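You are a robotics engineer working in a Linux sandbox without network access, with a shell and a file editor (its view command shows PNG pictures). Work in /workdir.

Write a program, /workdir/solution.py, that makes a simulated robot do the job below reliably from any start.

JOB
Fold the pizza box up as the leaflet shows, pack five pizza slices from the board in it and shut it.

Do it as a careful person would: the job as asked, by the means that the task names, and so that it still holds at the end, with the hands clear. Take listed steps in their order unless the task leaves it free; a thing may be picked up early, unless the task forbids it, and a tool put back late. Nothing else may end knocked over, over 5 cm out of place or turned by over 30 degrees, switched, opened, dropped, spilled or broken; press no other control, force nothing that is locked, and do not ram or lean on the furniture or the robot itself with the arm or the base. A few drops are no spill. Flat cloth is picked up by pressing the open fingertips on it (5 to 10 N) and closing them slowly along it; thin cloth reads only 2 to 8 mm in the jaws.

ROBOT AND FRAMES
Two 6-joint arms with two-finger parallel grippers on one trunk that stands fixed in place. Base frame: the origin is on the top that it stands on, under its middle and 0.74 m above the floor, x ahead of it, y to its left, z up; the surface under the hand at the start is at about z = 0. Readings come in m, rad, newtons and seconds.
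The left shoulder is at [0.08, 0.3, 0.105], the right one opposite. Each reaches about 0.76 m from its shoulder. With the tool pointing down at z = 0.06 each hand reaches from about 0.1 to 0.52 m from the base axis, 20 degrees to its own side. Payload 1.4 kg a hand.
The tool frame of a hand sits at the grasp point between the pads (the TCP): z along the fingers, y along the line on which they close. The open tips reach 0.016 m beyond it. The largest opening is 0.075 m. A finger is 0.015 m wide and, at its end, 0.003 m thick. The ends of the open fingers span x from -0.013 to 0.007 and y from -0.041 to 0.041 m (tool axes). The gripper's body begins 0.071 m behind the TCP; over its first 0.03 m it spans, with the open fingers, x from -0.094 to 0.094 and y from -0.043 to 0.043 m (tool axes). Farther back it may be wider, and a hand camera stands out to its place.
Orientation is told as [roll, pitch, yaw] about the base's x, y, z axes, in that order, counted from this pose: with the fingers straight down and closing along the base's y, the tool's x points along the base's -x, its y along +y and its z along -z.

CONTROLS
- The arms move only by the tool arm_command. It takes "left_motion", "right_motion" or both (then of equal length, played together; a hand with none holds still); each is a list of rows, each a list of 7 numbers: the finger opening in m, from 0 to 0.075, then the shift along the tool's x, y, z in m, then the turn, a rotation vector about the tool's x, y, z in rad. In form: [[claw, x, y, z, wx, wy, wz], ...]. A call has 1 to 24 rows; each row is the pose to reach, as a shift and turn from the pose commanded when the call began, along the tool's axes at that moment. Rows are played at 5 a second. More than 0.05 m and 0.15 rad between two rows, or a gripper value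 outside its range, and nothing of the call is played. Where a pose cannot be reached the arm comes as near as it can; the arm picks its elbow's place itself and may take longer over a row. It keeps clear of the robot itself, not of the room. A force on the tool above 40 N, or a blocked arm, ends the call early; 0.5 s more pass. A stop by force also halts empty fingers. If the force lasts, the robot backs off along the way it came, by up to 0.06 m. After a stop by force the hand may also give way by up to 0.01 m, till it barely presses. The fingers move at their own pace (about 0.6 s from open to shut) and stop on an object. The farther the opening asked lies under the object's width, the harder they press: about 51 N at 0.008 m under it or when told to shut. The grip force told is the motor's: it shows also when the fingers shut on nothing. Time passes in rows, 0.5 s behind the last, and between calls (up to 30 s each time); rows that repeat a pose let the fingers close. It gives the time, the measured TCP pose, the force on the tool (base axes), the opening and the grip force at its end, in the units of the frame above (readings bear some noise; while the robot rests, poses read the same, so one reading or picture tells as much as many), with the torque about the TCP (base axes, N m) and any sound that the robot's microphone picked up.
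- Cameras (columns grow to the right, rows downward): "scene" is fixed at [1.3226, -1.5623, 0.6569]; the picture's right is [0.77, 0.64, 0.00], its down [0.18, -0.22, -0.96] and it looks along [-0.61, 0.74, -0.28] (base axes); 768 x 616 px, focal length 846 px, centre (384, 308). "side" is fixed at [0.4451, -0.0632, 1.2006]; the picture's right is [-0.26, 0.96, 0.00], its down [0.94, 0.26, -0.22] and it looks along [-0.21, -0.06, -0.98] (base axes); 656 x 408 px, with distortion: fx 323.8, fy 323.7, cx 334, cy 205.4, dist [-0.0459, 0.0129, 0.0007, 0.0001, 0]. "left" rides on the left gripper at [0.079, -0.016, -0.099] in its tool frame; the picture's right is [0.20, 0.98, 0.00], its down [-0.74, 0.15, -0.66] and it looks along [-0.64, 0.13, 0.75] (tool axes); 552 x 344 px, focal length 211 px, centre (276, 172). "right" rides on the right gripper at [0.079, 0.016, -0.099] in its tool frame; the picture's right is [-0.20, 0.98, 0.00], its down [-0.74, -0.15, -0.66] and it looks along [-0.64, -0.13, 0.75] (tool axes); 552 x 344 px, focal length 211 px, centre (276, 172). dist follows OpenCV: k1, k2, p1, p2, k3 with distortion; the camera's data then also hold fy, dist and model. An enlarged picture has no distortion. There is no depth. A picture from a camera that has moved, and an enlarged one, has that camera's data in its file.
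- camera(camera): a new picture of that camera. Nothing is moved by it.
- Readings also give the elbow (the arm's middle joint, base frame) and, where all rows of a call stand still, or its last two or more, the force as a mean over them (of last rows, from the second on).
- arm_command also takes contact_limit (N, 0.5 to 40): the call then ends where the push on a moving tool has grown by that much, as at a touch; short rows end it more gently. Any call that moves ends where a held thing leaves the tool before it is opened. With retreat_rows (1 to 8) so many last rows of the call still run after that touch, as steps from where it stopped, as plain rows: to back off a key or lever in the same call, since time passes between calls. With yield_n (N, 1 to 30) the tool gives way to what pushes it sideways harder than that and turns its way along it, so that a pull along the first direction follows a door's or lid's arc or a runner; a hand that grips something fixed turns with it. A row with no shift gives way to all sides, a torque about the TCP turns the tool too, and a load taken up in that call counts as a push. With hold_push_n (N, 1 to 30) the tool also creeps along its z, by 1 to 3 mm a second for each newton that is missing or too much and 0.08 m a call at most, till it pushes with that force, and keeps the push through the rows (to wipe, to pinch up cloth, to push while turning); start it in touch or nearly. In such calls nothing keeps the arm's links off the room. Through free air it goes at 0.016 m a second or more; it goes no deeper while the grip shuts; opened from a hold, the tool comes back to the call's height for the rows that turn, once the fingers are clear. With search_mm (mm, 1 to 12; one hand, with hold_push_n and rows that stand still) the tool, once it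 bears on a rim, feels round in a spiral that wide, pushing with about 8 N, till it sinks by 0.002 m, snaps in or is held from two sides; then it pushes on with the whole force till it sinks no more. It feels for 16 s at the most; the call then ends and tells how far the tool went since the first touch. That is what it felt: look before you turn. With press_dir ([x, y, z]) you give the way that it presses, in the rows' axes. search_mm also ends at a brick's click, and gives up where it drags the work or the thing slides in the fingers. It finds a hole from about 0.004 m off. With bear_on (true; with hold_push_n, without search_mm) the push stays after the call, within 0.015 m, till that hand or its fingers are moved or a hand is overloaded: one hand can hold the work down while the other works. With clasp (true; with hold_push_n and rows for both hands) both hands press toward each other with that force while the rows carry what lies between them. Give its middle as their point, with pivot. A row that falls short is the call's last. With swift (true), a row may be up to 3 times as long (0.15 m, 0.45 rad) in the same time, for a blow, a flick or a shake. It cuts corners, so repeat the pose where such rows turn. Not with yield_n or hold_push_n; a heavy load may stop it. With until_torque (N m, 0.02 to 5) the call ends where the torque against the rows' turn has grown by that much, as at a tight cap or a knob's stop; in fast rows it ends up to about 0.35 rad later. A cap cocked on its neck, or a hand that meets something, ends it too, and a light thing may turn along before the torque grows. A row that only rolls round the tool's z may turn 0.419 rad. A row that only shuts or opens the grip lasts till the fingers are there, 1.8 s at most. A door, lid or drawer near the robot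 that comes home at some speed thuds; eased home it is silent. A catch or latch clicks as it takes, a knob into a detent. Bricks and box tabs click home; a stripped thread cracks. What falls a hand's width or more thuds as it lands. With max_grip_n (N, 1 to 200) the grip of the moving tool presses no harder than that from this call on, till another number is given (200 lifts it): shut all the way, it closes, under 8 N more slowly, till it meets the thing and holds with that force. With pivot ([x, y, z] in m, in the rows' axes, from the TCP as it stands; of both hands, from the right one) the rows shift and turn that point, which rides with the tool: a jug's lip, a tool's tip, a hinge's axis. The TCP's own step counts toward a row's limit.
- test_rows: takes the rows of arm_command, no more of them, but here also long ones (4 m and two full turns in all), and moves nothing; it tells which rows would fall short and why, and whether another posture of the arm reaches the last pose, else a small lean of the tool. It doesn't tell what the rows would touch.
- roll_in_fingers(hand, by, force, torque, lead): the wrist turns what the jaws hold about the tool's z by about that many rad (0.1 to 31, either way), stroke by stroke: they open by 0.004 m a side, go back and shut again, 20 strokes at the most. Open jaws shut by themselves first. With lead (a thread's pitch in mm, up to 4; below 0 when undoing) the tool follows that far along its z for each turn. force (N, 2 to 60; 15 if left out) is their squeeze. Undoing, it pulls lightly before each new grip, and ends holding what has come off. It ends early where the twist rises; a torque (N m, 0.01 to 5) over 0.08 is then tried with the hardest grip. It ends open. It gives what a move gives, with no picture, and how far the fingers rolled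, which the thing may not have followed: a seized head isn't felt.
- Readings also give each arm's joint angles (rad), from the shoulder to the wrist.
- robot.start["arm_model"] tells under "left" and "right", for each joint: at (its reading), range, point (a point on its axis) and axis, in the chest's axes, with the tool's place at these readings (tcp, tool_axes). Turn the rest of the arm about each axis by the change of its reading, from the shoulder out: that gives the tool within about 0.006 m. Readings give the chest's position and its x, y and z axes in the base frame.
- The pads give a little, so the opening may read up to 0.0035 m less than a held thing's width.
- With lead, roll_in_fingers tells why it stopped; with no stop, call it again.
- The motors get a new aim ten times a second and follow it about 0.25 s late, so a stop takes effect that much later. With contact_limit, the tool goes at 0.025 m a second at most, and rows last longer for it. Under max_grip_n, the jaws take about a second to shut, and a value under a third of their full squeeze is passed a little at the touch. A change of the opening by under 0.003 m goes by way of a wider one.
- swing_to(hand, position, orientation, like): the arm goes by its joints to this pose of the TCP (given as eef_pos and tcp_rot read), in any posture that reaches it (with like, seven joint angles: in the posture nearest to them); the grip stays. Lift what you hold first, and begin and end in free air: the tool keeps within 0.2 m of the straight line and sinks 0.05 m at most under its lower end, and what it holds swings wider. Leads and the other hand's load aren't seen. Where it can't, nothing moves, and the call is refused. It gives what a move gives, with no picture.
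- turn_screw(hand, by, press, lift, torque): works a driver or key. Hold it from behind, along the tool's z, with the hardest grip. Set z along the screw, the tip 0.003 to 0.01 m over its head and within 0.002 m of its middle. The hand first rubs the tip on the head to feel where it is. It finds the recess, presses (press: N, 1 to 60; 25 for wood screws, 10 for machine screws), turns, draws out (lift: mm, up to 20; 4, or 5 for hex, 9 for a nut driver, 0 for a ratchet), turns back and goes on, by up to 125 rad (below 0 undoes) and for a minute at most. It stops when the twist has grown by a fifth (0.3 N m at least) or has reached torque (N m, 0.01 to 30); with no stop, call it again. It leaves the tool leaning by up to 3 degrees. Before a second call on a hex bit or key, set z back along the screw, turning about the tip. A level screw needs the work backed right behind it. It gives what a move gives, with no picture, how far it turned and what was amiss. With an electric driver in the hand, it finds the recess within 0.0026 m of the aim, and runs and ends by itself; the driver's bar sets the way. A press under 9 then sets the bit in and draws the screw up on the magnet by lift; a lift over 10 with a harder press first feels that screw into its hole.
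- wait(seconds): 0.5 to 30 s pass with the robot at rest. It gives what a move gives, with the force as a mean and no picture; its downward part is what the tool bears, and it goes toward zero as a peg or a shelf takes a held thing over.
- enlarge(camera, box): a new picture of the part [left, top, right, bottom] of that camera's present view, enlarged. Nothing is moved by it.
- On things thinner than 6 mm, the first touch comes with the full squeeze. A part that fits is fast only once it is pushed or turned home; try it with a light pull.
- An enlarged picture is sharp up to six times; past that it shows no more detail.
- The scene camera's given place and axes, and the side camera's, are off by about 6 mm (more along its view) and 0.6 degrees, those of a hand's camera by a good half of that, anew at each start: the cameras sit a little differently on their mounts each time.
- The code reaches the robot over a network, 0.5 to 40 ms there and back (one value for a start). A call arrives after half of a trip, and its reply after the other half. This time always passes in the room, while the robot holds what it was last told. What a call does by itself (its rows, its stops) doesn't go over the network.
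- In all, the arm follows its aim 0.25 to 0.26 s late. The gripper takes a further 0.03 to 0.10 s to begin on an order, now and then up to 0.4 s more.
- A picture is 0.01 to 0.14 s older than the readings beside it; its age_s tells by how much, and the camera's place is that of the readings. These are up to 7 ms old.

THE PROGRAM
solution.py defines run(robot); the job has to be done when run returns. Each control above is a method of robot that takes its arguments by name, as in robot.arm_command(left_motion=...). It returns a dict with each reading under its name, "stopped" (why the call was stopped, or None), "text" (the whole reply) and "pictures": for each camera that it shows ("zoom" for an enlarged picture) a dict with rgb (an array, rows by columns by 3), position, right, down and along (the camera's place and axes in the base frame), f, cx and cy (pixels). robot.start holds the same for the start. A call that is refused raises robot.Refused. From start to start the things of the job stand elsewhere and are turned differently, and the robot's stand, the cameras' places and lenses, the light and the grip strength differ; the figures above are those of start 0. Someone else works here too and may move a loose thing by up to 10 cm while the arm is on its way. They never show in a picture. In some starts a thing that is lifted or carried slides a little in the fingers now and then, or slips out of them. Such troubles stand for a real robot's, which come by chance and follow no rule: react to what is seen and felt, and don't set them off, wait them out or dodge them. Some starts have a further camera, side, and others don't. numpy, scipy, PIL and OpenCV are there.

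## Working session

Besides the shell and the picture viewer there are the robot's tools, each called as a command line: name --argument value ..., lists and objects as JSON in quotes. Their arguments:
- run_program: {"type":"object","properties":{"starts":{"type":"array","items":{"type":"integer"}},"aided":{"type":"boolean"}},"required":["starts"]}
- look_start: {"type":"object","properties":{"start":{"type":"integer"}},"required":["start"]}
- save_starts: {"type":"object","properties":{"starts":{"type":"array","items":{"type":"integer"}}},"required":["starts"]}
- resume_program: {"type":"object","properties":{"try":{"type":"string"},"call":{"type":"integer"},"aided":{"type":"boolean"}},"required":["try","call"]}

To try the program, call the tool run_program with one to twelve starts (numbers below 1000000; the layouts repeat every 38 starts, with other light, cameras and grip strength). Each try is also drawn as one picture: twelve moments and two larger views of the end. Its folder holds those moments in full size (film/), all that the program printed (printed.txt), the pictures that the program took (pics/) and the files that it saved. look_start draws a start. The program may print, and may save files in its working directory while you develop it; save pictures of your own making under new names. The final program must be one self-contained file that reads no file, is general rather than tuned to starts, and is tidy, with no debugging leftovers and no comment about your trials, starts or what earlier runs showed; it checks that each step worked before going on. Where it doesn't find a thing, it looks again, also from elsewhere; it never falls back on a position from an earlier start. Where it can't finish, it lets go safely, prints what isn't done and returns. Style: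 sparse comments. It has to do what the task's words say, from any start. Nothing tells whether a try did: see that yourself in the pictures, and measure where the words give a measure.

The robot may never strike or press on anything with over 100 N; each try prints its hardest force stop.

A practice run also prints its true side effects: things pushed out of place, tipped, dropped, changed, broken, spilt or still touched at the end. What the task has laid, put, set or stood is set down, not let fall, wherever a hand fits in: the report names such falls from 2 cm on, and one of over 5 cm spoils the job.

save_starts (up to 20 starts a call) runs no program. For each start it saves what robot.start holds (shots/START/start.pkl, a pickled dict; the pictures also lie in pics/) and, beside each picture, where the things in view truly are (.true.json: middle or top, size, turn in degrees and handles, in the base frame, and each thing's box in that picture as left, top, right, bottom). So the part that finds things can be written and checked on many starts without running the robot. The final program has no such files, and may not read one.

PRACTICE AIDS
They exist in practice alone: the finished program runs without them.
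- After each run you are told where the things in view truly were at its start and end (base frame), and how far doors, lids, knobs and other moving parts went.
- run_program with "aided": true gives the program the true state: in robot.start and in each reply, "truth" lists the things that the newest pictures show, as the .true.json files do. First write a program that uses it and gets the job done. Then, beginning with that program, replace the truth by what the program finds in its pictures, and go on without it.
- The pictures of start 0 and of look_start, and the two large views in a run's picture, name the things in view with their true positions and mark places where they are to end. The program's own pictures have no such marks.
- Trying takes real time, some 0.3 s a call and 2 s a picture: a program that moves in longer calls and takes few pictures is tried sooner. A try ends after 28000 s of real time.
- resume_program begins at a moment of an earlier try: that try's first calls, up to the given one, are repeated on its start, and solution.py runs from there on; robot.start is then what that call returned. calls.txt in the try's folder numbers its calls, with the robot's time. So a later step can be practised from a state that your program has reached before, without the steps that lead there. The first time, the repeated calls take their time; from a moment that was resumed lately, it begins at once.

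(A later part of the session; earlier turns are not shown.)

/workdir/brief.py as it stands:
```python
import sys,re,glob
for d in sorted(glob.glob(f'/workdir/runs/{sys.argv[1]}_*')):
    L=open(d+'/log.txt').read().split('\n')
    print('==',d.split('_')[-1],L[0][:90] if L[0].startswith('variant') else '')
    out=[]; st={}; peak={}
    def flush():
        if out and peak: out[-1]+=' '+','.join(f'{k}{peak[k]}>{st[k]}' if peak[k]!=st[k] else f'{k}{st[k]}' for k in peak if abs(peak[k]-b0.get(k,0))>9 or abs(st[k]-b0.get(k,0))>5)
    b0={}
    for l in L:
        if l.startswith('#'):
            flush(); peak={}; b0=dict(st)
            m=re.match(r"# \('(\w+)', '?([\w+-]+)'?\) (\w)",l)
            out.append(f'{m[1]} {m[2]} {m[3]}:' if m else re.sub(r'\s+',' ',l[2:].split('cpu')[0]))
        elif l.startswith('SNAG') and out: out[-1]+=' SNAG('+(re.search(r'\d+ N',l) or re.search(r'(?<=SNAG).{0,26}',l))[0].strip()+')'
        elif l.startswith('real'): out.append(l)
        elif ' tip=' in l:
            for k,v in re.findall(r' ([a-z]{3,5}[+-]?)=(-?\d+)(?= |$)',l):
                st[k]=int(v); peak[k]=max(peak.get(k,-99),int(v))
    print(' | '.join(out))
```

run_program --starts '[1,39,77,115,153]' --aided true

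```text
start 1: the program ran to its end; ended at 536 s after 252 calls; force stops 0; side effects: pizza box front is still touched; pizza box back is still touched; picture: runs/034_start1/film.png
truly, at the start (base frame, m): pizza box middle [0.298, -0.133, 0.002], turned 91.0 degrees; pizza slice middle [0.358, 0.288, 0.022], turned 102.0 degrees; pizza box inside top [0.297, -0.133, 0.003], turned 91.0 degrees; pizza slice middle [0.39, 0.138, 0.022], turned 103.0 degrees; pizza slice middle [0.227, 0.217, 0.022], turned 104.0 degrees; pizza slice middle [0.241, 0.136, 0.022], turned 97.0 degrees; pizza slice middle [0.377, 0.214, 0.022], turned 99.0 degrees; pizza box left front ear middle [0.405, -0.283, 0.002], turned to -0.0 degrees (shut 90.0, open 0.0); pizza box left side middle [0.3, -0.284, 0.002], turned to 0.0 degrees (shut 90.0, open 0.0); board middle [0.303, 0.199, 0.006], turned 101.0 degrees; pizza box front wall middle [0.402, -0.132, 0.002], turned to -0.0 degrees (shut 90.0, open 0.0); pizza box wall top middle [0.43, -0.132, 0.002], turned to -0.0 degrees (shut 90.0, open 0.0); pizza box inner wall middle [0.457, -0.132, 0.002], turned to -0.0 degrees (shut 90.0, open 0.0); pizza box left back ear middle [0.197, -0.285, 0.002], turned to 0.0 degrees (shut 90.0, open 0.0); pizza box back wall middle [0.195, -0.134, 0.002], turned to -0.0 degrees (shut 90.0, open 0.0); pizza box right front ear middle [0.402, 0.019, 0.002], turned to -0.0 degrees (shut 90.0, open 0.0)
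truly, at the end (base frame, m): pizza box middle [0.273, -0.177, 0.011], turned -170.0 degrees; pizza slice middle [0.358, 0.288, 0.022], turned 102.0 degrees; pizza box inside top [0.273, -0.179, 0.012], turned -170.0 degrees; pizza slice middle [0.39, 0.138, 0.022], turned 103.0 degrees; pizza slice middle [0.227, 0.217, 0.022], turned 104.0 degrees; pizza slice middle [0.241, 0.136, 0.022], turned 97.0 degrees; pizza slice middle [0.377, 0.214, 0.022], turned 99.0 degrees; pizza box back wall middle [0.29, -0.279, 0.001], turned to 7.0 degrees (shut 90.0, open 0.0); pizza box wall top middle [0.262, -0.115, 0.07], turned to 43.8 degrees (shut 90.0, open 0.0); pizza box front wall middle [0.261, -0.106, 0.045], turned to 97.2 degrees (shut 90.0, open 0.0); pizza box inner wall middle [0.266, -0.138, 0.084], turned to 0.7 degrees (shut 90.0, open 0.0); pizza box lid middle [0.306, -0.376, 0.002], turned to -0.0 degrees (shut 90.0, open 0.0); pizza box right front ear middle [0.136, -0.142, 0.054], turned to 117.1 degrees (shut 90.0, open 0.0); pizza box right back ear middle [0.161, -0.284, 0.037], turned to 75.3 degrees (shut 90.0, open 0.0); pizza box left back ear middle [0.414, -0.241, 0.037], turned to 74.8 degrees (shut 90.0, open 0.0); pizza box right side middle [0.13, -0.203, 0.027], turned to 40.0 degrees (shut 90.0, open 0.0)
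truly, parts that move: pizza box left front ear turns from 90 (shut) to 0 (open) degrees: -0 at the start, -5.9 to 139.2 on the way, 76.8 at the end; pizza box left side turns from 90 (shut) to 0 (open) degrees: 0 at the start, 0 to 138.6 on the way, 64.8 at the end; pizza box front wall turns from 90 (shut) to 0 (open) degrees: -0 at the start, -0.5 to 134.3 on the way, 97.2 at the end; pizza box wall top turns from 90 (shut) to 0 (open) degrees: -0 at the start, -0.3 to 92.3 on the way, 43.8 at the end; pizza box inner wall turns from 90 (shut) to 0 (open) degrees: -0 at the start, -1.9 to 9.7 on the way, 0.7 at the end; pizza box left back ear turns from 90 (shut) to 0 (open) degrees: 0 at the start, -6 to 142.6 on the way, 74.8 at the end; pizza box back wall turns from 90 (shut) to 0 (open) degrees: -0 at the start, -0.2 to 8.3 on the way, 7 at the end; pizza box right front ear turns from 90 (shut) to 0 (open) degrees: -0 at the start, -6.9 to 167.2 on the way, 117.1 at the end

start 39: the program ran to its end; ended at 564 s after 280 calls; force stops 2, the hardest at 41 N; side effects: none; picture: runs/034_start39/film.png
truly, at the start (base frame, m): pizza box middle [0.298, -0.133, 0.002], turned 91.0 degrees; pizza slice middle [0.358, 0.288, 0.022], turned 102.0 degrees; pizza box inside top [0.297, -0.133, 0.003], turned 91.0 degrees; pizza slice middle [0.39, 0.138, 0.022], turned 103.0 degrees; pizza slice middle [0.227, 0.217, 0.022], turned 104.0 degrees; pizza slice middle [0.241, 0.136, 0.022], turned 97.0 degrees; pizza slice middle [0.377, 0.214, 0.022], turned 99.0 degrees; pizza box left front ear middle [0.405, -0.283, 0.002], turned to -0.0 degrees (shut 90.0, open 0.0); pizza box left side middle [0.3, -0.284, 0.002], turned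 to 0.0 degrees (shut 90.0, open 0.0); board middle [0.303, 0.199, 0.006], turned 101.0 degrees; pizza box front wall middle [0.402, -0.132, 0.002], turned to -0.0 degrees (shut 90.0, open 0.0); pizza box wall top middle [0.43, -0.132, 0.002], turned to -0.0 degrees (shut 90.0, open 0.0); pizza box inner wall middle [0.457, -0.132, 0.002], turned to -0.0 degrees (shut 90.0, open 0.0); pizza box left back ear middle [0.197, -0.285, 0.002], turned to 0.0 degrees (shut 90.0, open 0.0); pizza box back wall middle [0.195, -0.134, 0.002], turned to -0.0 degrees (shut 90.0, open 0.0); pizza box right front ear middle [0.402, 0.019, 0.002], turned to -0.0 degrees (shut 90.0, open 0.0)
truly, at the end (base frame, m): pizza box middle [0.279, -0.214, 0.002], turned -171.0 degrees; pizza slice middle [0.358, 0.288, 0.022], turned 102.0 degrees; pizza box inside top [0.28, -0.216, 0.003], turned -171.0 degrees; pizza slice middle [0.39, 0.138, 0.022], turned 103.0 degrees; pizza slice middle [0.227, 0.217, 0.022], turned 104.0 degrees; pizza slice middle [0.241, 0.136, 0.022], turned 97.0 degrees; pizza slice middle [0.377, 0.214, 0.022], turned 99.0 degrees; pizza box inner wall middle [0.264, -0.114, 0.071], turned to 2.9 degrees (shut 90.0, open 0.0); pizza box back wall middle [0.295, -0.317, 0.002], turned to -0.0 degrees (shut 90.0, open 0.0); pizza box wall top middle [0.263, -0.108, 0.045], turned to 46.3 degrees (shut 90.0, open 0.0); pizza box front wall middle [0.265, -0.122, 0.022], turned to 54.2 degrees (shut 90.0, open 0.0); pizza box right front ear middle [0.166, -0.15, 0.031], turned to 80.3 degrees (shut 90.0, open 0.0); pizza box right back ear middle [0.188, -0.312, 0.03], turned to 75.2 degrees (shut 90.0, open 0.0); pizza box left back ear middle [0.396, -0.281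, 0.031], turned to 73.8 degrees (shut 90.0, open 0.0); pizza box lid middle [0.31, -0.414, 0.002], turned to -0.0 degrees (shut 90.0, open 0.0); pizza box right side middle [0.15, -0.234, 0.026], turned to 79.8 degrees (shut 90.0, open 0.0)
truly, parts that move: pizza box left front ear turns from 90 (shut) to 0 (open) degrees: -0 at the start, -3.2 to 124 on the way, 67.7 at the end; pizza box left side turns from 90 (shut) to 0 (open) degrees: 0 at the start, 0 to 136.8 on the way, 68.2 at the end; pizza box front wall turns from 90 (shut) to 0 (open) degrees: -0 at the start, -0.4 to 97.9 on the way, 54.2 at the end; pizza box wall top turns from 90 (shut) to 0 (open) degrees: -0 at the start, -0.3 to 69.2 on the way, 46.3 at the end; pizza box inner wall turns from 90 (shut) to 0 (open) degrees: -0 at the start, -1.5 to 14.3 on the way, 2.9 at the end; pizza box left back ear turns from 90 (shut) to 0 (open) degrees: 0 at the start, -3.3 to 141.2 on the way, 73.8 at the end; pizza box back wall turns from 90 (shut) to 0 (open) degrees: -0 at the start, -0 to 0.3 on the way, -0 at the end; pizza box right front ear turns from 90 (shut) to 0 (open) degrees: -0 at the start, -9.1 to 144.7 on the way, 80.3 at the end

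start 77: the program ran to its end; ended at 540 s after 258 calls; force stops 1, the hardest at 43 N; side effects: none; picture: runs/034_start77/film.png
truly, at the start (base frame, m): pizza box middle [0.298, -0.133, 0.002], turned 91.0 degrees; pizza slice middle [0.358, 0.288, 0.022], turned 102.0 degrees; pizza box inside top [0.297, -0.133, 0.003], turned 91.0 degrees; pizza slice middle [0.39, 0.138, 0.022], turned 103.0 degrees; pizza slice middle [0.227, 0.217, 0.022], turned 104.0 degrees; pizza slice middle [0.241, 0.136, 0.022], turned 97.0 degrees; pizza slice middle [0.377, 0.214, 0.022], turned 99.0 degrees; pizza box left front ear middle [0.405, -0.283, 0.002], turned to -0.0 degrees (shut 90.0, open 0.0); pizza box left side middle [0.3, -0.284, 0.002], turned to 0.0 degrees (shut 90.0, open 0.0); board middle [0.303, 0.199, 0.006], turned 101.0 degrees; pizza box front wall middle [0.402, -0.132, 0.002], turned to -0.0 degrees (shut 90.0, open 0.0); pizza box wall top middle [0.43, -0.132, 0.002], turned to -0.0 degrees (shut 90.0, open 0.0); pizza box inner wall middle [0.457, -0.132, 0.002], turned to -0.0 degrees (shut 90.0, open 0.0); pizza box left back ear middle [0.197, -0.285, 0.002], turned to 0.0 degrees (shut 90.0, open 0.0); pizza box back wall middle [0.195, -0.134, 0.002], turned to -0.0 degrees (shut 90.0, open 0.0); pizza box right front ear middle [0.402, 0.019, 0.002], turned to -0.0 degrees (shut 90.0, open 0.0)
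truly, at the end (base frame, m): pizza box middle [0.278, -0.206, 0.002], turned -175.0 degrees; pizza slice middle [0.358, 0.288, 0.022], turned 102.0 degrees; pizza box inside top [0.278, -0.208, 0.003], turned -175.0 degrees; pizza slice middle [0.39, 0.138, 0.022], turned 103.0 degrees; pizza slice middle [0.227, 0.217, 0.022], turned 104.0 degrees; pizza slice middle [0.241, 0.136, 0.022], turned 97.0 degrees; pizza slice middle [0.377, 0.214, 0.022], turned 99.0 degrees; pizza box inner wall middle [0.271, -0.13, 0.072], turned to 1.5 degrees (shut 90.0, open 0.0); pizza box wall top middle [0.269, -0.113, 0.051], turned to 55.8 degrees (shut 90.0, open 0.0); pizza box back wall middle [0.287, -0.31, 0.002], turned to -0.0 degrees (shut 90.0, open 0.0); pizza box front wall middle [0.27, -0.119, 0.025], turned to 70.3 degrees (shut 90.0, open 0.0); pizza box right front ear middle [0.167, -0.145, 0.033], turned to 98.5 degrees (shut 90.0, open 0.0); pizza box right back ear middle [0.178, -0.299, 0.032], turned to 75.2 degrees (shut 90.0, open 0.0); pizza box lid middle [0.296, -0.408, 0.002], turned to 0.0 degrees (shut 90.0, open 0.0); pizza box left back ear middle [0.392, -0.279, 0.032], turned to 74.9 degrees (shut 90.0, open 0.0); pizza box right side middle [0.145, -0.219, 0.025], turned to 74.7 degrees (shut 90.0, open 0.0)
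truly, parts that move: pizza box left front ear turns from 90 (shut) to 0 (open) degrees: -0 at the start, -5.7 to 124 on the way, 98 at the end; pizza box left side turns from 90 (shut) to 0 (open) degrees: 0 at the start, 0 to 138.5 on the way, 66.7 at the end; pizza box front wall turns from 90 (shut) to 0 (open) degrees: -0 at the start, -0.2 to 122.5 on the way, 70.3 at the end; pizza box wall top turns from 90 (shut) to 0 (open) degrees: -0 at the start, -0.3 to 104.8 on the way, 55.8 at the end; pizza box inner wall turns from 90 (shut) to 0 (open) degrees: -0 at the start, -4.8 to 9.1 on the way, 1.5 at the end; pizza box left back ear turns from 90 (shut) to 0 (open) degrees: 0 at the start, -5.8 to 142.8 on the way, 74.9 at the end; pizza box back wall turns from 90 (shut) to 0 (open) degrees: -0 at the start, -0.3 to 0.2 on the way, -0 at the end; pizza box right front ear turns from 90 (shut) to 0 (open) degrees: -0 at the start, -10.7 to 170.3 on the way, 98.5 at the end

start 115: the program ran to its end; ended at 568 s after 268 calls; force stops 0; side effects: none; picture: runs/034_start115/film.png
truly, at the start (base frame, m): pizza box middle [0.298, -0.133, 0.002], turned 91.0 degrees; pizza slice middle [0.358, 0.288, 0.022], turned 102.0 degrees; pizza box inside top [0.297, -0.133, 0.003], turned 91.0 degrees; pizza slice middle [0.39, 0.138, 0.022], turned 103.0 degrees; pizza slice middle [0.227, 0.217, 0.022], turned 104.0 degrees; pizza slice middle [0.241, 0.136, 0.022], turned 97.0 degrees; pizza slice middle [0.377, 0.214, 0.022], turned 99.0 degrees; pizza box left front ear middle [0.405, -0.283, 0.002], turned to -0.0 degrees (shut 90.0, open 0.0); pizza box left side middle [0.3, -0.284, 0.002], turned to 0.0 degrees (shut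 90.0, open 0.0); board middle [0.303, 0.199, 0.006], turned 101.0 degrees; pizza box front wall middle [0.402, -0.132, 0.002], turned to -0.0 degrees (shut 90.0, open 0.0); pizza box wall top middle [0.43, -0.132, 0.002], turned to -0.0 degrees (shut 90.0, open 0.0); pizza box inner wall middle [0.457, -0.132, 0.002], turned to -0.0 degrees (shut 90.0, open 0.0); pizza box left back ear middle [0.197, -0.285, 0.002], turned to 0.0 degrees (shut 90.0, open 0.0); pizza box back wall middle [0.195, -0.134, 0.002], turned to -0.0 degrees (shut 90.0, open 0.0); pizza box right front ear middle [0.402, 0.019, 0.002], turned to -0.0 degrees (shut 90.0, open 0.0)
truly, at the end (base frame, m): pizza box middle [0.279, -0.183, 0.002], turned -171.0 degrees; pizza slice middle [0.358, 0.288, 0.022], turned 102.0 degrees; pizza box inside top [0.28, -0.185, 0.003], turned -171.0 degrees; pizza slice middle [0.39, 0.138, 0.022], turned 103.0 degrees; pizza slice middle [0.227, 0.217, 0.022], turned 104.0 degrees; pizza slice middle [0.241, 0.136, 0.022], turned 97.0 degrees; pizza slice middle [0.377, 0.214, 0.022], turned 99.0 degrees; pizza box back wall middle [0.295, -0.286, 0.002], turned to -0.0 degrees (shut 90.0, open 0.0); pizza box inner wall middle [0.27, -0.121, 0.079], turned to 1.6 degrees (shut 90.0, open 0.0); pizza box wall top middle [0.268, -0.11, 0.054], turned to 18.2 degrees (shut 90.0, open 0.0); pizza box lid middle [0.31, -0.383, 0.002], turned to 0.0 degrees (shut 90.0, open 0.0); pizza box front wall middle [0.267, -0.107, 0.026], turned to 94.2 degrees (shut 90.0, open 0.0); pizza box right back ear middle [0.152, -0.287, 0.034], turned to 75.5 degrees (shut 90.0, open 0.0); pizza box left back ear middle [0.432, -0.244, 0.034], turned to 74.6 degrees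 (shut 90.0, open 0.0); pizza box right lid wing middle [0.172, -0.408, 0.002], turned to 0.1 degrees (shut 90.0, open 0.0); pizza box right front ear middle [0.123, -0.112, 0.03], turned to 48.3 degrees (shut 90.0, open 0.0)
truly, parts that move: pizza box left front ear turns from 90 (shut) to 0 (open) degrees: -0 at the start, -6.4 to 134.2 on the way, 74.5 at the end; pizza box left side turns from 90 (shut) to 0 (open) degrees: 0 at the start, 0 to 138.9 on the way, 65.3 at the end; pizza box front wall turns from 90 (shut) to 0 (open) degrees: -0 at the start, -5.7 to 143.2 on the way, 94.2 at the end; pizza box wall top turns from 90 (shut) to 0 (open) degrees: -0 at the start, -0.2 to 31.6 on the way, 18.2 at the end; pizza box inner wall turns from 90 (shut) to 0 (open) degrees: -0 at the start, -0.1 to 8.2 on the way, 1.6 at the end; pizza box left back ear turns from 90 (shut) to 0 (open) degrees: 0 at the start, -6.5 to 142.8 on the way, 74.6 at the end; pizza box back wall turns from 90 (shut) to 0 (open) degrees: -0 at the start, -0.9 to 6.8 on the way, -0 at the end; pizza box right front ear turns from 90 (shut) to 0 (open) degrees: -0 at the start, -10.5 to 155.9 on the way, 48.3 at the end

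start 153: the program ran to its end; ended at 574 s after 285 calls; force stops 0; side effects: pizza box back is still touched; picture: runs/034_start153/film.png
truly, at the start (base frame, m): pizza box middle [0.298, -0.133, 0.002], turned 91.0 degrees; pizza slice middle [0.358, 0.288, 0.022], turned 102.0 degrees; pizza box inside top [0.297, -0.133, 0.003], turned 91.0 degrees; pizza slice middle [0.39, 0.138, 0.022], turned 103.0 degrees; pizza slice middle [0.227, 0.217, 0.022], turned 104.0 degrees; pizza slice middle [0.241, 0.136, 0.022], turned 97.0 degrees; pizza slice middle [0.377, 0.214, 0.022], turned 99.0 degrees; pizza box left front ear middle [0.405, -0.283, 0.002], turned to -0.0 degrees (shut 90.0, open 0.0); pizza box left side middle [0.3, -0.284, 0.002], turned to 0.0 degrees (shut 90.0, open 0.0); board middle [0.303, 0.199, 0.006], turned 101.0 degrees; pizza box front wall middle [0.402, -0.132, 0.002], turned to -0.0 degrees (shut 90.0, open 0.0); pizza box wall top middle [0.43, -0.132, 0.002], turned to -0.0 degrees (shut 90.0, open 0.0); pizza box inner wall middle [0.457, -0.132, 0.002], turned to -0.0 degrees (shut 90.0, open 0.0); pizza box left back ear middle [0.197, -0.285, 0.002], turned to 0.0 degrees (shut 90.0, open 0.0); pizza box back wall middle [0.195, -0.134, 0.002], turned to -0.0 degrees (shut 90.0, open 0.0); pizza box right front ear middle [0.402, 0.019, 0.002], turned to -0.0 degrees (shut 90.0, open 0.0)
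truly, at the end (base frame, m): pizza box middle [0.265, -0.169, 0.002], turned 179.0 degrees; pizza slice middle [0.358, 0.288, 0.022], turned 102.0 degrees; pizza box inside top [0.265, -0.171, 0.003], turned 179.0 degrees; pizza slice middle [0.39, 0.138, 0.022], turned 103.0 degrees; pizza slice middle [0.227, 0.217, 0.022], turned 104.0 degrees; pizza slice middle [0.241, 0.136, 0.022], turned 97.0 degrees; pizza slice middle [0.377, 0.214, 0.022], turned 99.0 degrees; pizza box back wall middle [0.262, -0.273, 0.002], turned to 0.0 degrees (shut 90.0, open 0.0); pizza box right front ear middle [0.163, -0.084, 0.031], turned to 75.0 degrees (shut 90.0, open 0.0); pizza box front wall middle [0.267, -0.066, 0.002], turned to -0.0 degrees (shut 90.0, open 0.0); pizza box lid middle [0.26, -0.372, 0.002], turned to 0.0 degrees (shut 90.0, open 0.0); pizza box wall top middle [0.268, -0.038, 0.002], turned to 9.4 degrees (shut 90.0, open 0.0); pizza box left back ear middle [0.367, -0.254, 0.03], turned to 75.5 degrees (shut 90.0, open 0.0); pizza box right back ear middle [0.156, -0.255, 0.03], turned to 64.3 degrees (shut 90.0, open 0.0); pizza box inner wall middle [0.268, -0.011, 0.006], turned to -1.5 degrees (shut 90.0, open 0.0); pizza box right side middle [0.134, -0.167, 0.026], turned to 79.1 degrees (shut 90.0, open 0.0)
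truly, parts that move: pizza box left front ear turns from 90 (shut) to 0 (open) degrees: -0 at the start, -3.2 to 141.1 on the way, 74.7 at the end; pizza box left side turns from 90 (shut) to 0 (open) degrees: 0 at the start, 0 to 136.7 on the way, 80.1 at the end; pizza box front wall turns from 90 (shut) to 0 (open) degrees: -0 at the start, -1.5 to 1.1 on the way, -0 at the end; pizza box wall top turns from 90 (shut) to 0 (open) degrees: -0 at the start, -0.3 to 10.2 on the way, 9.4 at the end; pizza box inner wall turns from 90 (shut) to 0 (open) degrees: -0 at the start, -1.6 to 1 on the way, -1.5 at the end; pizza box left back ear turns from 90 (shut) to 0 (open) degrees: 0 at the start, -3.3 to 144 on the way, 75.5 at the end; pizza box back wall turns from 90 (shut) to 0 (open) degrees: -0 at the start, -4.6 to 0.9 on the way, 0 at the end; pizza box right front ear turns from 90 (shut) to 0 (open) degrees: -0 at the start, -8.9 to 142.4 on the way, 75 at the end
```

```bash
cd /workdir; python3 brief.py 034 | cut -c1-1700
```

```text
== start1 variant 0 {} /workdir/runs/034_start1
pry side+ r: side+11 | pry side+ r: side+58>35 | pry side- r: side-10 | pry side- r: side-54>31 | press side+ r: side+139>75 | press side+ r: side+138>79 | press side+ r: side+138>81 | press side- r: side-125>69 | press side- r: side-138>78 | press side- r: side-139>80 | turn heel+ l: heel+144>76 | turn ear- r: ear-125>65,side-90 | drag right [ 270.3 -148.1 103.9]  | turn heel- r: side-88>81,heel-143>76 | turn ear+ r: ear+144>76 | pry inner r: rim13 | raise front l: front10 | raise front l: ear-139>77,front105>54,rim25>15,ear+145,side+68,side-65 | lock front l: ear+167>162,front128,rim92>83,side+66>24 | lock front l: | real 973 sim 536 cpu 156
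== start115 variant 2 {'side': (87, 165), 'flap': (82, 160), 'wing': (86, 165), 'shove': 13} /workdir/
pry side+ r: side+16 | pry side+ r: side+82>39 | pry side- r: side-10 | pry side- r: side-55>28 | press side+ r: side+140>76 | press side+ r: side+141>81 | press side+ r: side+141>82 | press side- r: side-77>40 | press side- r: side-135>72 | press side- r: side-139>79 | turn heel+ l: heel+144>76 | turn ear+ l: ear+144>76 | turn ear- r: ear-124>65 | turn heel- r: heel-95>48 | finish heel- r: heel-143>75 | pry inner r: rim13 | drag right [ 281.4 -171.1 101.3]  | raise front l: side-80>77,front8 | raise front l: ear-134>75,front103>54,rim27>16,side+81>69,ear+144,side-66 | lock front l: ear+156>66,front141>107,rim32>18,side+54>15 | lock front l: SNAG(no place for the box) | real 1018 sim 568 cpu 157
== start153 variant 3 {'curl': 5, 'scoop': 10, 'reach': 0.025, 'wing': (70, 140)} /workdir/runs/034_st
pry side+ r:  | pry side+ r: side+56>29 | pry side- r: side-48>19 | pry side- r: side-70>36 | press side- r: side-134>73 | press side- r: side-137>78 | press side- r: side-137>90 | drag right [ 326. -145.9 33.6]  | press side+ r: side-80,side+88>41 | press side+ r: side+140>76 | press side+ r: side+138>79 | turn heel- r: heel-144>76 | turn heel+ r: heel+124>65 | turn ear+ l: ear+69>34,side-90 | drag right [ 263. -162.4 92.8]  | finish ear+ l: side-80,ear+142>75 | turn ear- r: ear-141>75 | pry inner r: rim10 | raise front l: | raise front l: | raise front l:  | lock front l: | lock front l: | real 1030 sim 574 cpu 161
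== start39 variant 4 {'curl': 18, 'crush': 35, 'flap': (55, 115), 'wing': (86, 165)} /workdir/runs/03
pry side+ r:  | pry side+ r: side+22 | pry side+ r: side+96>46 | pry side- r: side-15 | pry side- r: side-63>31 | press side+ r: side+140>77 | press side+ r: side+137>79 | press side+ r: side+137>80 | press side- r: side-128>71 | press side- r: side-137>78 | press side- r: side-134>78 | turn heel+ l: heel+145>76 | turn ear+ l: ear+145>76 | turn ear- r: ear-124>65,side-89 | drag right [ 271.5 -154.9 104. ]  | turn heel- r: side-87>79,heel-141>75 | pry inner r: rim8 | pry inner r: inner10>0,rim42>18 | pry inner r: rim59>29 | raise front l: front31>22,rim51>34 | raise front l: ear-117>68,front98>46,rim41,side-74>69,ear+130,side+74 | lock front l: SNAG(41 N) front96,inner8,rim62 | lock front l: SNAG(41 N) | real 988 sim 564 cpu 155
== start77 variant 1 {'curl': 18, 'flap': (55, 115), 'shove': 7, 'back': 5} /workdir/runs/034_start77
pry side+ r:  | pry side+ r: side+26 | pry side+ r: side+104>50 | pry side- r: side-20 | pry side- r: side-69>35 | press side+ r: side+141>77 | press side+ r: side+136>78 | press side+ r: side+137>79 | press side- r: side-135>73 | press side- r: side-138>79 | press side- r: side-136>80 | turn heel+ l: heel+144>76 | turn ear- r: ear-124>65,side-90 | drag right [ 275.4 -169.2 101.1]  | turn heel- r: side-88>80,heel-143>76 | turn ear+ r: ear+143>76 | pry inner r: rim10 | pry inner r: rim46>22 | raise front l: front99>48,rim44>24,side-78>67,ear+129,ear-117>68,side+72 | lock front l: ear+170>114,front122>88,rim105>59,side+67>60 | lock front l: SNAG(43 N) | real 992 sim 540 cpu 152
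```

```bash
cd /workdir; ls; wc -l src/*.py; cat build.sh
```

```text
__pycache__
base.py
brief.py
build.sh
fake.py
last.sh
log.txt
mont.py
old
pics
rec.py
runs
shots
solution.py
src
start0
t_arms.py
t_calls.py
t_err.py
t_fit0.py
t_fit1.py
t_k.py
t_kin.py
t_lid.py
t_lock.py
t_map.py
t_map2.py
t_path.py
t_plate.py
t_rect.py
t_stop.py
t_tab.py
t_top.py
   31 src/body.py
   82 src/card.py
   10 src/dbg.py
  263 src/dev.py
   19 src/e17.py
   19 src/e18.py
   82 src/geom.py
   82 src/jobs.py
   96 src/kin.py
  248 src/ops.py
  335 src/plan.py
  150 src/rig.py
   35 src/site.py
  104 src/space.py
  321 src/world.py
 1877 total
#!/bin/bash
cd /workdir; : > solution.py; for f in geom kin card body world space rig ops site plan jobs "$@"; do cat src/$f.py >> solution.py; done; python3 -m py_compile solution.py
```

```bash
cd /workdir; cat src/geom.py src/kin.py src/card.py src/body.py
```

```text
import functools
import itertools
import math

import cv2
import numpy as np
from scipy import linalg, ndimage, optimize, sparse, spatial
from scipy.sparse import csgraph
from scipy.spatial.transform import Rotation

X, Y, Z = np.eye(3)
DOWN = np.diag([-1.0, 1.0, -1.0])
rad, deg = math.radians, math.degrees


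def vec(*a):
    return np.array(a, float)


def unit(v):
    return v / np.linalg.norm(v)


def turn(axis, angle):
    return Rotation.from_rotvec(np.asarray(axis, float) * angle).as_matrix()


def rotvec(R):
    return Rotation.from_matrix(R).as_rotvec()


def pose(p=(0, 0, 0), R=None):
    T = np.eye(4)
    T[:3, 3] = p
    if R is not None:
        T[:3, :3] = R
    return T


def inv(T):
    return pose(-T[:3, :3].T @ T[:3, 3], T[:3, :3].T)


def apply(T, p):
    p = np.asarray(p, float)
    return p @ np.swapaxes(T[..., :3, :3], -1, -2) + (T[..., :3, 3] if p.ndim == 1 else T[..., None, :3, 3])


def about(point, axis, angle):
    R = turn(axis, angle)
    return pose(point - R @ point, R)


def shifted(T, d):
    return pose(T[:3, 3] + d, T[:3, :3])


def blend(A, B, s):
    w = rotvec(B[:3, :3] @ A[:3, :3].T)
    return pose(A[:3, 3] + s * (B[:3, 3] - A[:3, 3]), turn(w, s) @ A[:3, :3])


def gap(A, B):
    return np.linalg.norm(A[:3, 3] - B[:3, 3]), np.linalg.norm(rotvec(B[:3, :3] @ A[:3, :3].T))


def wrap(a):
    return (a + math.pi) % (2 * math.pi) - math.pi


def flat_pose(x, y, yaw):
    return pose((x, y, 0), turn(Z, yaw))


def yaw_of(T):
    return math.atan2(T[1, 0], T[0, 0])


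def axes(z, y):
    z = unit(np.asarray(z, float))
    y = unit(y - (y @ z) * z)
    return np.column_stack([np.cross(y, z), y, z])


# The gripper as boxes in the tool's axes: fingers, rail, motor and camera.
GRIPPER = np.array([((-50, -45, -54), (7, 45, 16)), ((-94, -47, -75), (7, 47, -54)), ((-94, -33, -200), (-12, 33, -75)),
                    ((-12, -28, -122), (98, 28, -88))]) / 1000


class Chain:
    """Closed-form kinematics of one arm, measured off the robot's own arm model."""

    def __init__(self, start, hand):
        m = start['arm_model'][hand]
        chest = vec(*start['chest position'])
        use = [0, 1, 3, 4, 5, 6]
        self.at = np.array(m['at'])[use]
        self.range = np.array(m['range'])[use]
        self.point = np.array(m['point'])[use] + chest
        self.axis = np.array([unit(vec(*a)) for a in np.array(m['axis'])[use]])
        u, _, vt = np.linalg.svd(np.array(m['tool_axes']).T)
        self.home = pose(chest + m['tcp'], u @ vt)
        self.twist = np.zeros((6, 4, 4))
        self.twist[:, :3, :3] = np.cross(np.eye(3), self.axis[:, None])
        self.twist[:, :3, 3] = np.cross(self.point, self.axis)
        self.base = self.point[0, :2]
        self.sign = np.sign([self.axis[0, 2], 1, 1, 1, 1, 1])
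        out = np.cross(self.axis[1], Z)
        self.yaw0 = math.atan2(out[1], out[0]) - self.sign[0] * self.at[0]
        n = np.cross(self.axis[4], self.axis[5])
        s = np.linalg.solve(np.column_stack([self.axis[4], -self.axis[5], n]), self.point[5] - self.point[4])
        wrist = self.point[4] + s[0] * self.axis[4]
        self.wrist = apply(inv(self.home), wrist)
        plane = [complex(p[2], (p[:2] - self.base) @ out[:2]) for p in (*self.point[1:4], wrist)]
        self.shoulder = plane[0]
        self.links = np.diff(plane)
        self.rest = turn(Z, -self.yaw0 - self.sign[0] * self.at[0])
        self.tilt_axis = self.rest @ self.axis[4]
        self.roll_axis = self.rest @ self.axis[5]

    def frames(self, q):
        """How each link has moved from the model's posture; for one posture or a stack of them."""
        d = (np.asarray(q) - self.at)[..., None, None]
        T = np.eye(4) + np.sin(d) * self.twist + (1 - np.cos(d)) * (self.twist @ self.twist)
        return list(itertools.accumulate(np.moveaxis(T, -3, 0), np.matmul))

    def forward(self, q):
        return self.frames(q)[-1] @ self.home

    def jacobian(self, q):
        F = self.frames(q)
        axis = np.array([T[:3, :3] @ a for T, a in zip(F, self.axis)])
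        point = np.array([apply(T, p) for T, p in zip(F, self.point)])
        return np.hstack([np.cross(axis, (F[-1] @ self.home)[:3, 3] - point), axis]).T

    def joints(self, Ts, error=0.0):
        """Joint readings for a stack of tool poses, and how far each pose is from the arm's limits (rad)."""
        Ts = np.asarray(Ts)
        R = Ts[:, :3, :3]
        w = Ts[:, :3, 3] + R @ self.wrist
        d = w[:, :2] - self.base
        yaw = np.arctan2(d[:, 1], d[:, 0])
        out = np.column_stack([np.cos(yaw), np.sin(yaw), 0 * yaw])
        side = np.cross(Z, out)
        z = R[:, :, 2]
        lean = np.arcsin(np.clip((z * side).sum(1), -1, 1))
        pitch = np.arctan2((z * out).sum(1), z[:, 2]) % (2 * math.pi)
        z0 = self.rest @ self.home[:3, 2]
        swing = pitch - math.atan2(z0[0], z0[2]) % (2 * math.pi)
        a, b, c = self.links
        reach = w[:, 2] + 1j * np.hypot(*d.T) - c * np.exp(1j * swing) - self.shoulder
        cos = (np.abs(reach) ** 2 - abs(a) ** 2 - abs(b) ** 2) / (2 * abs(a) * abs(b))
        bend = np.arccos(np.clip(cos, -1, 1))
        d3 = bend - np.angle(b / a)
        d2 = np.angle(reach / (a + b * np.exp(1j * d3)))
        q = np.empty((len(Ts), 6))
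        q[:, 0] = self.sign[0] * wrap(yaw - self.yaw0)
        q[:, 1] = self.at[1] + d2
        q[:, 2] = self.at[2] + d3
        q[:, 3] = self.at[3] + wrap(swing - d2 - d3)
        q[:, 4] = self.at[4] + np.sign(self.tilt_axis[0]) * (lean - math.asin(z0[1]))
        x = np.cross(side, z)
        x /= np.maximum(np.linalg.norm(x, axis=1, keepdims=True), 1e-9)
        roll = np.arctan2((np.cross(x, R[:, :, 0]) * z).sum(1), (x * R[:, :, 0]).sum(1))
        x0, h0 = unit(np.cross(Y, z0)), self.rest @ self.home[:3, 0]
        roll -= math.atan2(np.cross(x0, h0) @ z0, x0 @ h0)
        q[:, 5] = self.at[5] + np.sign(self.roll_axis @ z0) * wrap(roll)
        q -= error
        room = np.minimum(q - self.range[:, 0], self.range[:, 1] - q).min(1)
        room = np.minimum(room, np.where(cos < 1, bend - 0.25, -0.25 - (cos - 1)))
        close = np.nonzero((np.hypot(*d.T) < 0.27) & (room > 0))[0]
        for share, radius in ((0, 0.062), (0.25, 0.041), (0.5, 0.041)):
            spot = self.shoulder + share * a * np.exp(1j * d2[close, None])
            spot = np.r_[self.base, 0] + spot.imag * out[close] + spot.real * Z - Ts[close, :3, 3]
            spot = np.einsum('nji,nj->ni', R[close], spot)[:, None]
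            apart = np.linalg.norm(np.maximum(np.maximum(GRIPPER[:, 0] - spot, spot - GRIPPER[:, 1]), 0), axis=2).min(1)
            room[close] = np.minimum(room[close], 10 * (apart - radius))
        return q, room


# The blank in its own frame, in mm: x runs from the lid to the front wall, y across, z up.
THICK = 0.003


def _mirror(half):
    return half + [(x, -y) for x, y in reversed(half)]


def _panels():
    rows = [
        ('base', None, (0, 0), Z, _mirror([(-79, 126.5), (79, 126.5)])),
        ('front', 'base', (79, 0), -Y, _mirror([(79, 127.9), (128.1, 127.9)])),
        ('rim', 'front', (128.1, 0), -Y, _mirror([(128.1, 123.7), (134.8, 123.7)])),
        ('inner', 'rim', (134.8, 0), -Y, _mirror([(134.8, 123.7), (181.8, 120.5), (181.8, 87.3), (184.9, 85.3),
                                                  (184.9, 54.7), (181.8, 52.7)])),
        ('back', 'base', (-79, 0), Y, _mirror([(-128.2, 126.7), (-79, 126.7)])),
        ('lid', 'back', (-128.2, 0), Y, _mirror([(-276.2, 122.5), (-128.2, 122.5)])),
        ('flap', 'lid', (-276.2, 0), Y, _mirror([(-317.5, 104.5), (-276.2, 116.5)])),
    ]
    for s, t in ((1, '+'), (-1, '-')):
        for name, parent, (x, y), axis, outline in [
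            ('side', 'base', (0, 126.5), s * X, [(-76.4, 126.5), (-76.4, 175.7), (76.4, 175.7), (76.4, 126.5)]),
            ('ear', 'side' + t, (75.8, 0), -Y, [(75.8, 130.6), (75.8, 173.9), (115.4, 173.9), (135.5, 163.9), (135.5, 130.6)]),
            ('heel', 'side' + t, (-75.8, 0), Y, [(-132.2, 130.6), (-132.2, 163.9), (-112.4, 173.9), (-75.8, 173.9), (-75.8, 130.6)]),
            ('wing', 'lid', (0, 122.2), s * X, [(-269.5, 122.2), (-260, 163.3), (-180, 163.3), (-162.3, 154.6), (-145.8, 141.7),
                                                (-136, 130.5), (-134.3, 122.2)]),
        ]:
            rows.append((name + t, parent, (x, s * y), axis, [(a, s * b) for a, b in outline][::s]))
    return {name: dict(parent=parent, point=vec(x / 1000, y / 1000, THICK / 2), axis=axis, outline=np.array(outline) / 1000)
            for name, parent, (x, y), axis, outline in rows}


PANELS = _panels()
NAMES = list(PANELS)
FOLDS = NAMES[1:]
SLOTS = [np.array([(70, 51.8 * s), (74.8, 51.8 * s), (74.8, 88.6 * s), (70, 88.6 * s)])[::s] / 1000 for s in (1, -1)]


def panel_frames(folds):
    """Where each panel's flat coordinates lie in the box frame, for these fold angles (rad)."""
    out = {'base': np.eye(4)}
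    for name in FOLDS:
        p = PANELS[name]
        out[name] = out[p['parent']] @ about(p['point'], p['axis'], folds.get(name, 0.0))
    return out


def inside(outline, xy):
    a, b = outline, np.roll(outline, -1, 0)
    x, y = xy[:, :1], xy[:, 1:2]
    rise = np.where(b[:, 1] == a[:, 1], 1e-12, b[:, 1] - a[:, 1])
    cross = ((a[:, 1] > y) != (b[:, 1] > y)) & (x < a[:, 0] + (y - a[:, 1]) * (b[:, 0] - a[:, 0]) / rise)
    return cross.sum(1) % 2 == 1


def _edge_marks(step=0.005):
    """Points along all cuts and creases: panel, place, outward normal, and the fold that a crease belongs to."""
    marks = []
    for i, (name, p) in enumerate(PANELS.items()):
        others = [n for n in FOLDS if n == name or PANELS[n]['parent'] == name]
        for outline in [p['outline']] + (SLOTS if name == 'base' else []):
            for a, b in zip(outline, np.roll(outline, -1, 0)):
                length = np.linalg.norm(b - a)
                normal = vec(a[1] - b[1], b[0] - a[0]) / length
                n = round(length / step)
                for k in range(n):
                    m = a + (b - a) * (k + 0.5) / n
                    fold = -1
                    for o in others:
                        q = PANELS[o]
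                        near = abs(np.cross(q['axis'], vec(*m, 0) - q['point'])[2]) < 0.001
                        partner = PANELS[q['parent'] if o == name else o]['outline']
                        if near and inside(partner, (m + 0.0015 * normal)[None])[0]:
                            fold = FOLDS.index(o)
                    marks.append((i, *m, *normal, fold))
    marks = np.array(marks)
    return marks[:, 0].astype(int), marks[:, 1:3], marks[:, 3:5], marks[:, 5].astype(int)


MARK_PANEL, MARK_XY, MARK_NORMAL, MARK_FOLD = _edge_marks()


HANDS = ('left', 'right')
TIP = 0.016
# Convex pieces of one finger, closed, on the tool's +y side, and of the gripper's body (tool axes).
FINGER = [np.array([(x, y, z) for x0, x1, t, z in piece for x in (x0, x1) for y in (0, t)]) / 1000 for piece in (
    [(-4, 6, 3, 16), (-27, 7, 8, -8)], [(-27, 7, 8, -8), (-52, 7, 17, -32)], [(-52, 7, 17, -32), (-92, 7, 24, -43), (-92, 7, 24, -56)])]


def block(lo, hi):
    return np.array([(x, y, z) for x in (lo[0], hi[0]) for y in (lo[1], hi[1]) for z in (lo[2], hi[2])], float)


RAIL, MOTOR, MOUNT = (block(*corners) for corners in GRIPPER[1:])
POST = [(vec(0, 0, 0.005), vec(0, 0, 0.07), 0.05), (vec(0, 0, 0.07), vec(-0.16, 0, 0.62), 0.025)]


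def finger_pieces(opening):
    return [(p + (0, opening / 2, 0)) * (1, s, 1) for p in FINGER for s in (1, -1)]


def arm_capsules(chain, q):
    p = [apply(T, a) for T, a in zip(chain.frames(q), chain.point)]
    wrist = apply(chain.forward(q), chain.wrist)
    return [(p[0] * (1, 1, 0), p[0], 0.042), (p[0], p[1], 0.052), (p[1], p[2], 0.04), (p[2], p[2] + 0.3 * (p[3] - p[2]), 0.078),
            (p[2], p[3], 0.055), (p[3], wrist, 0.045), (wrist, wrist + 1.6 * (p[4] - wrist), 0.042)]


def capsule_hull(a, b, r):
    ball = np.vstack([np.eye(3), -np.eye(3), block(-np.ones(3), np.ones(3)) / 3 ** 0.5]) * r * 1.15
    return np.vstack([a + ball, b + ball])
```

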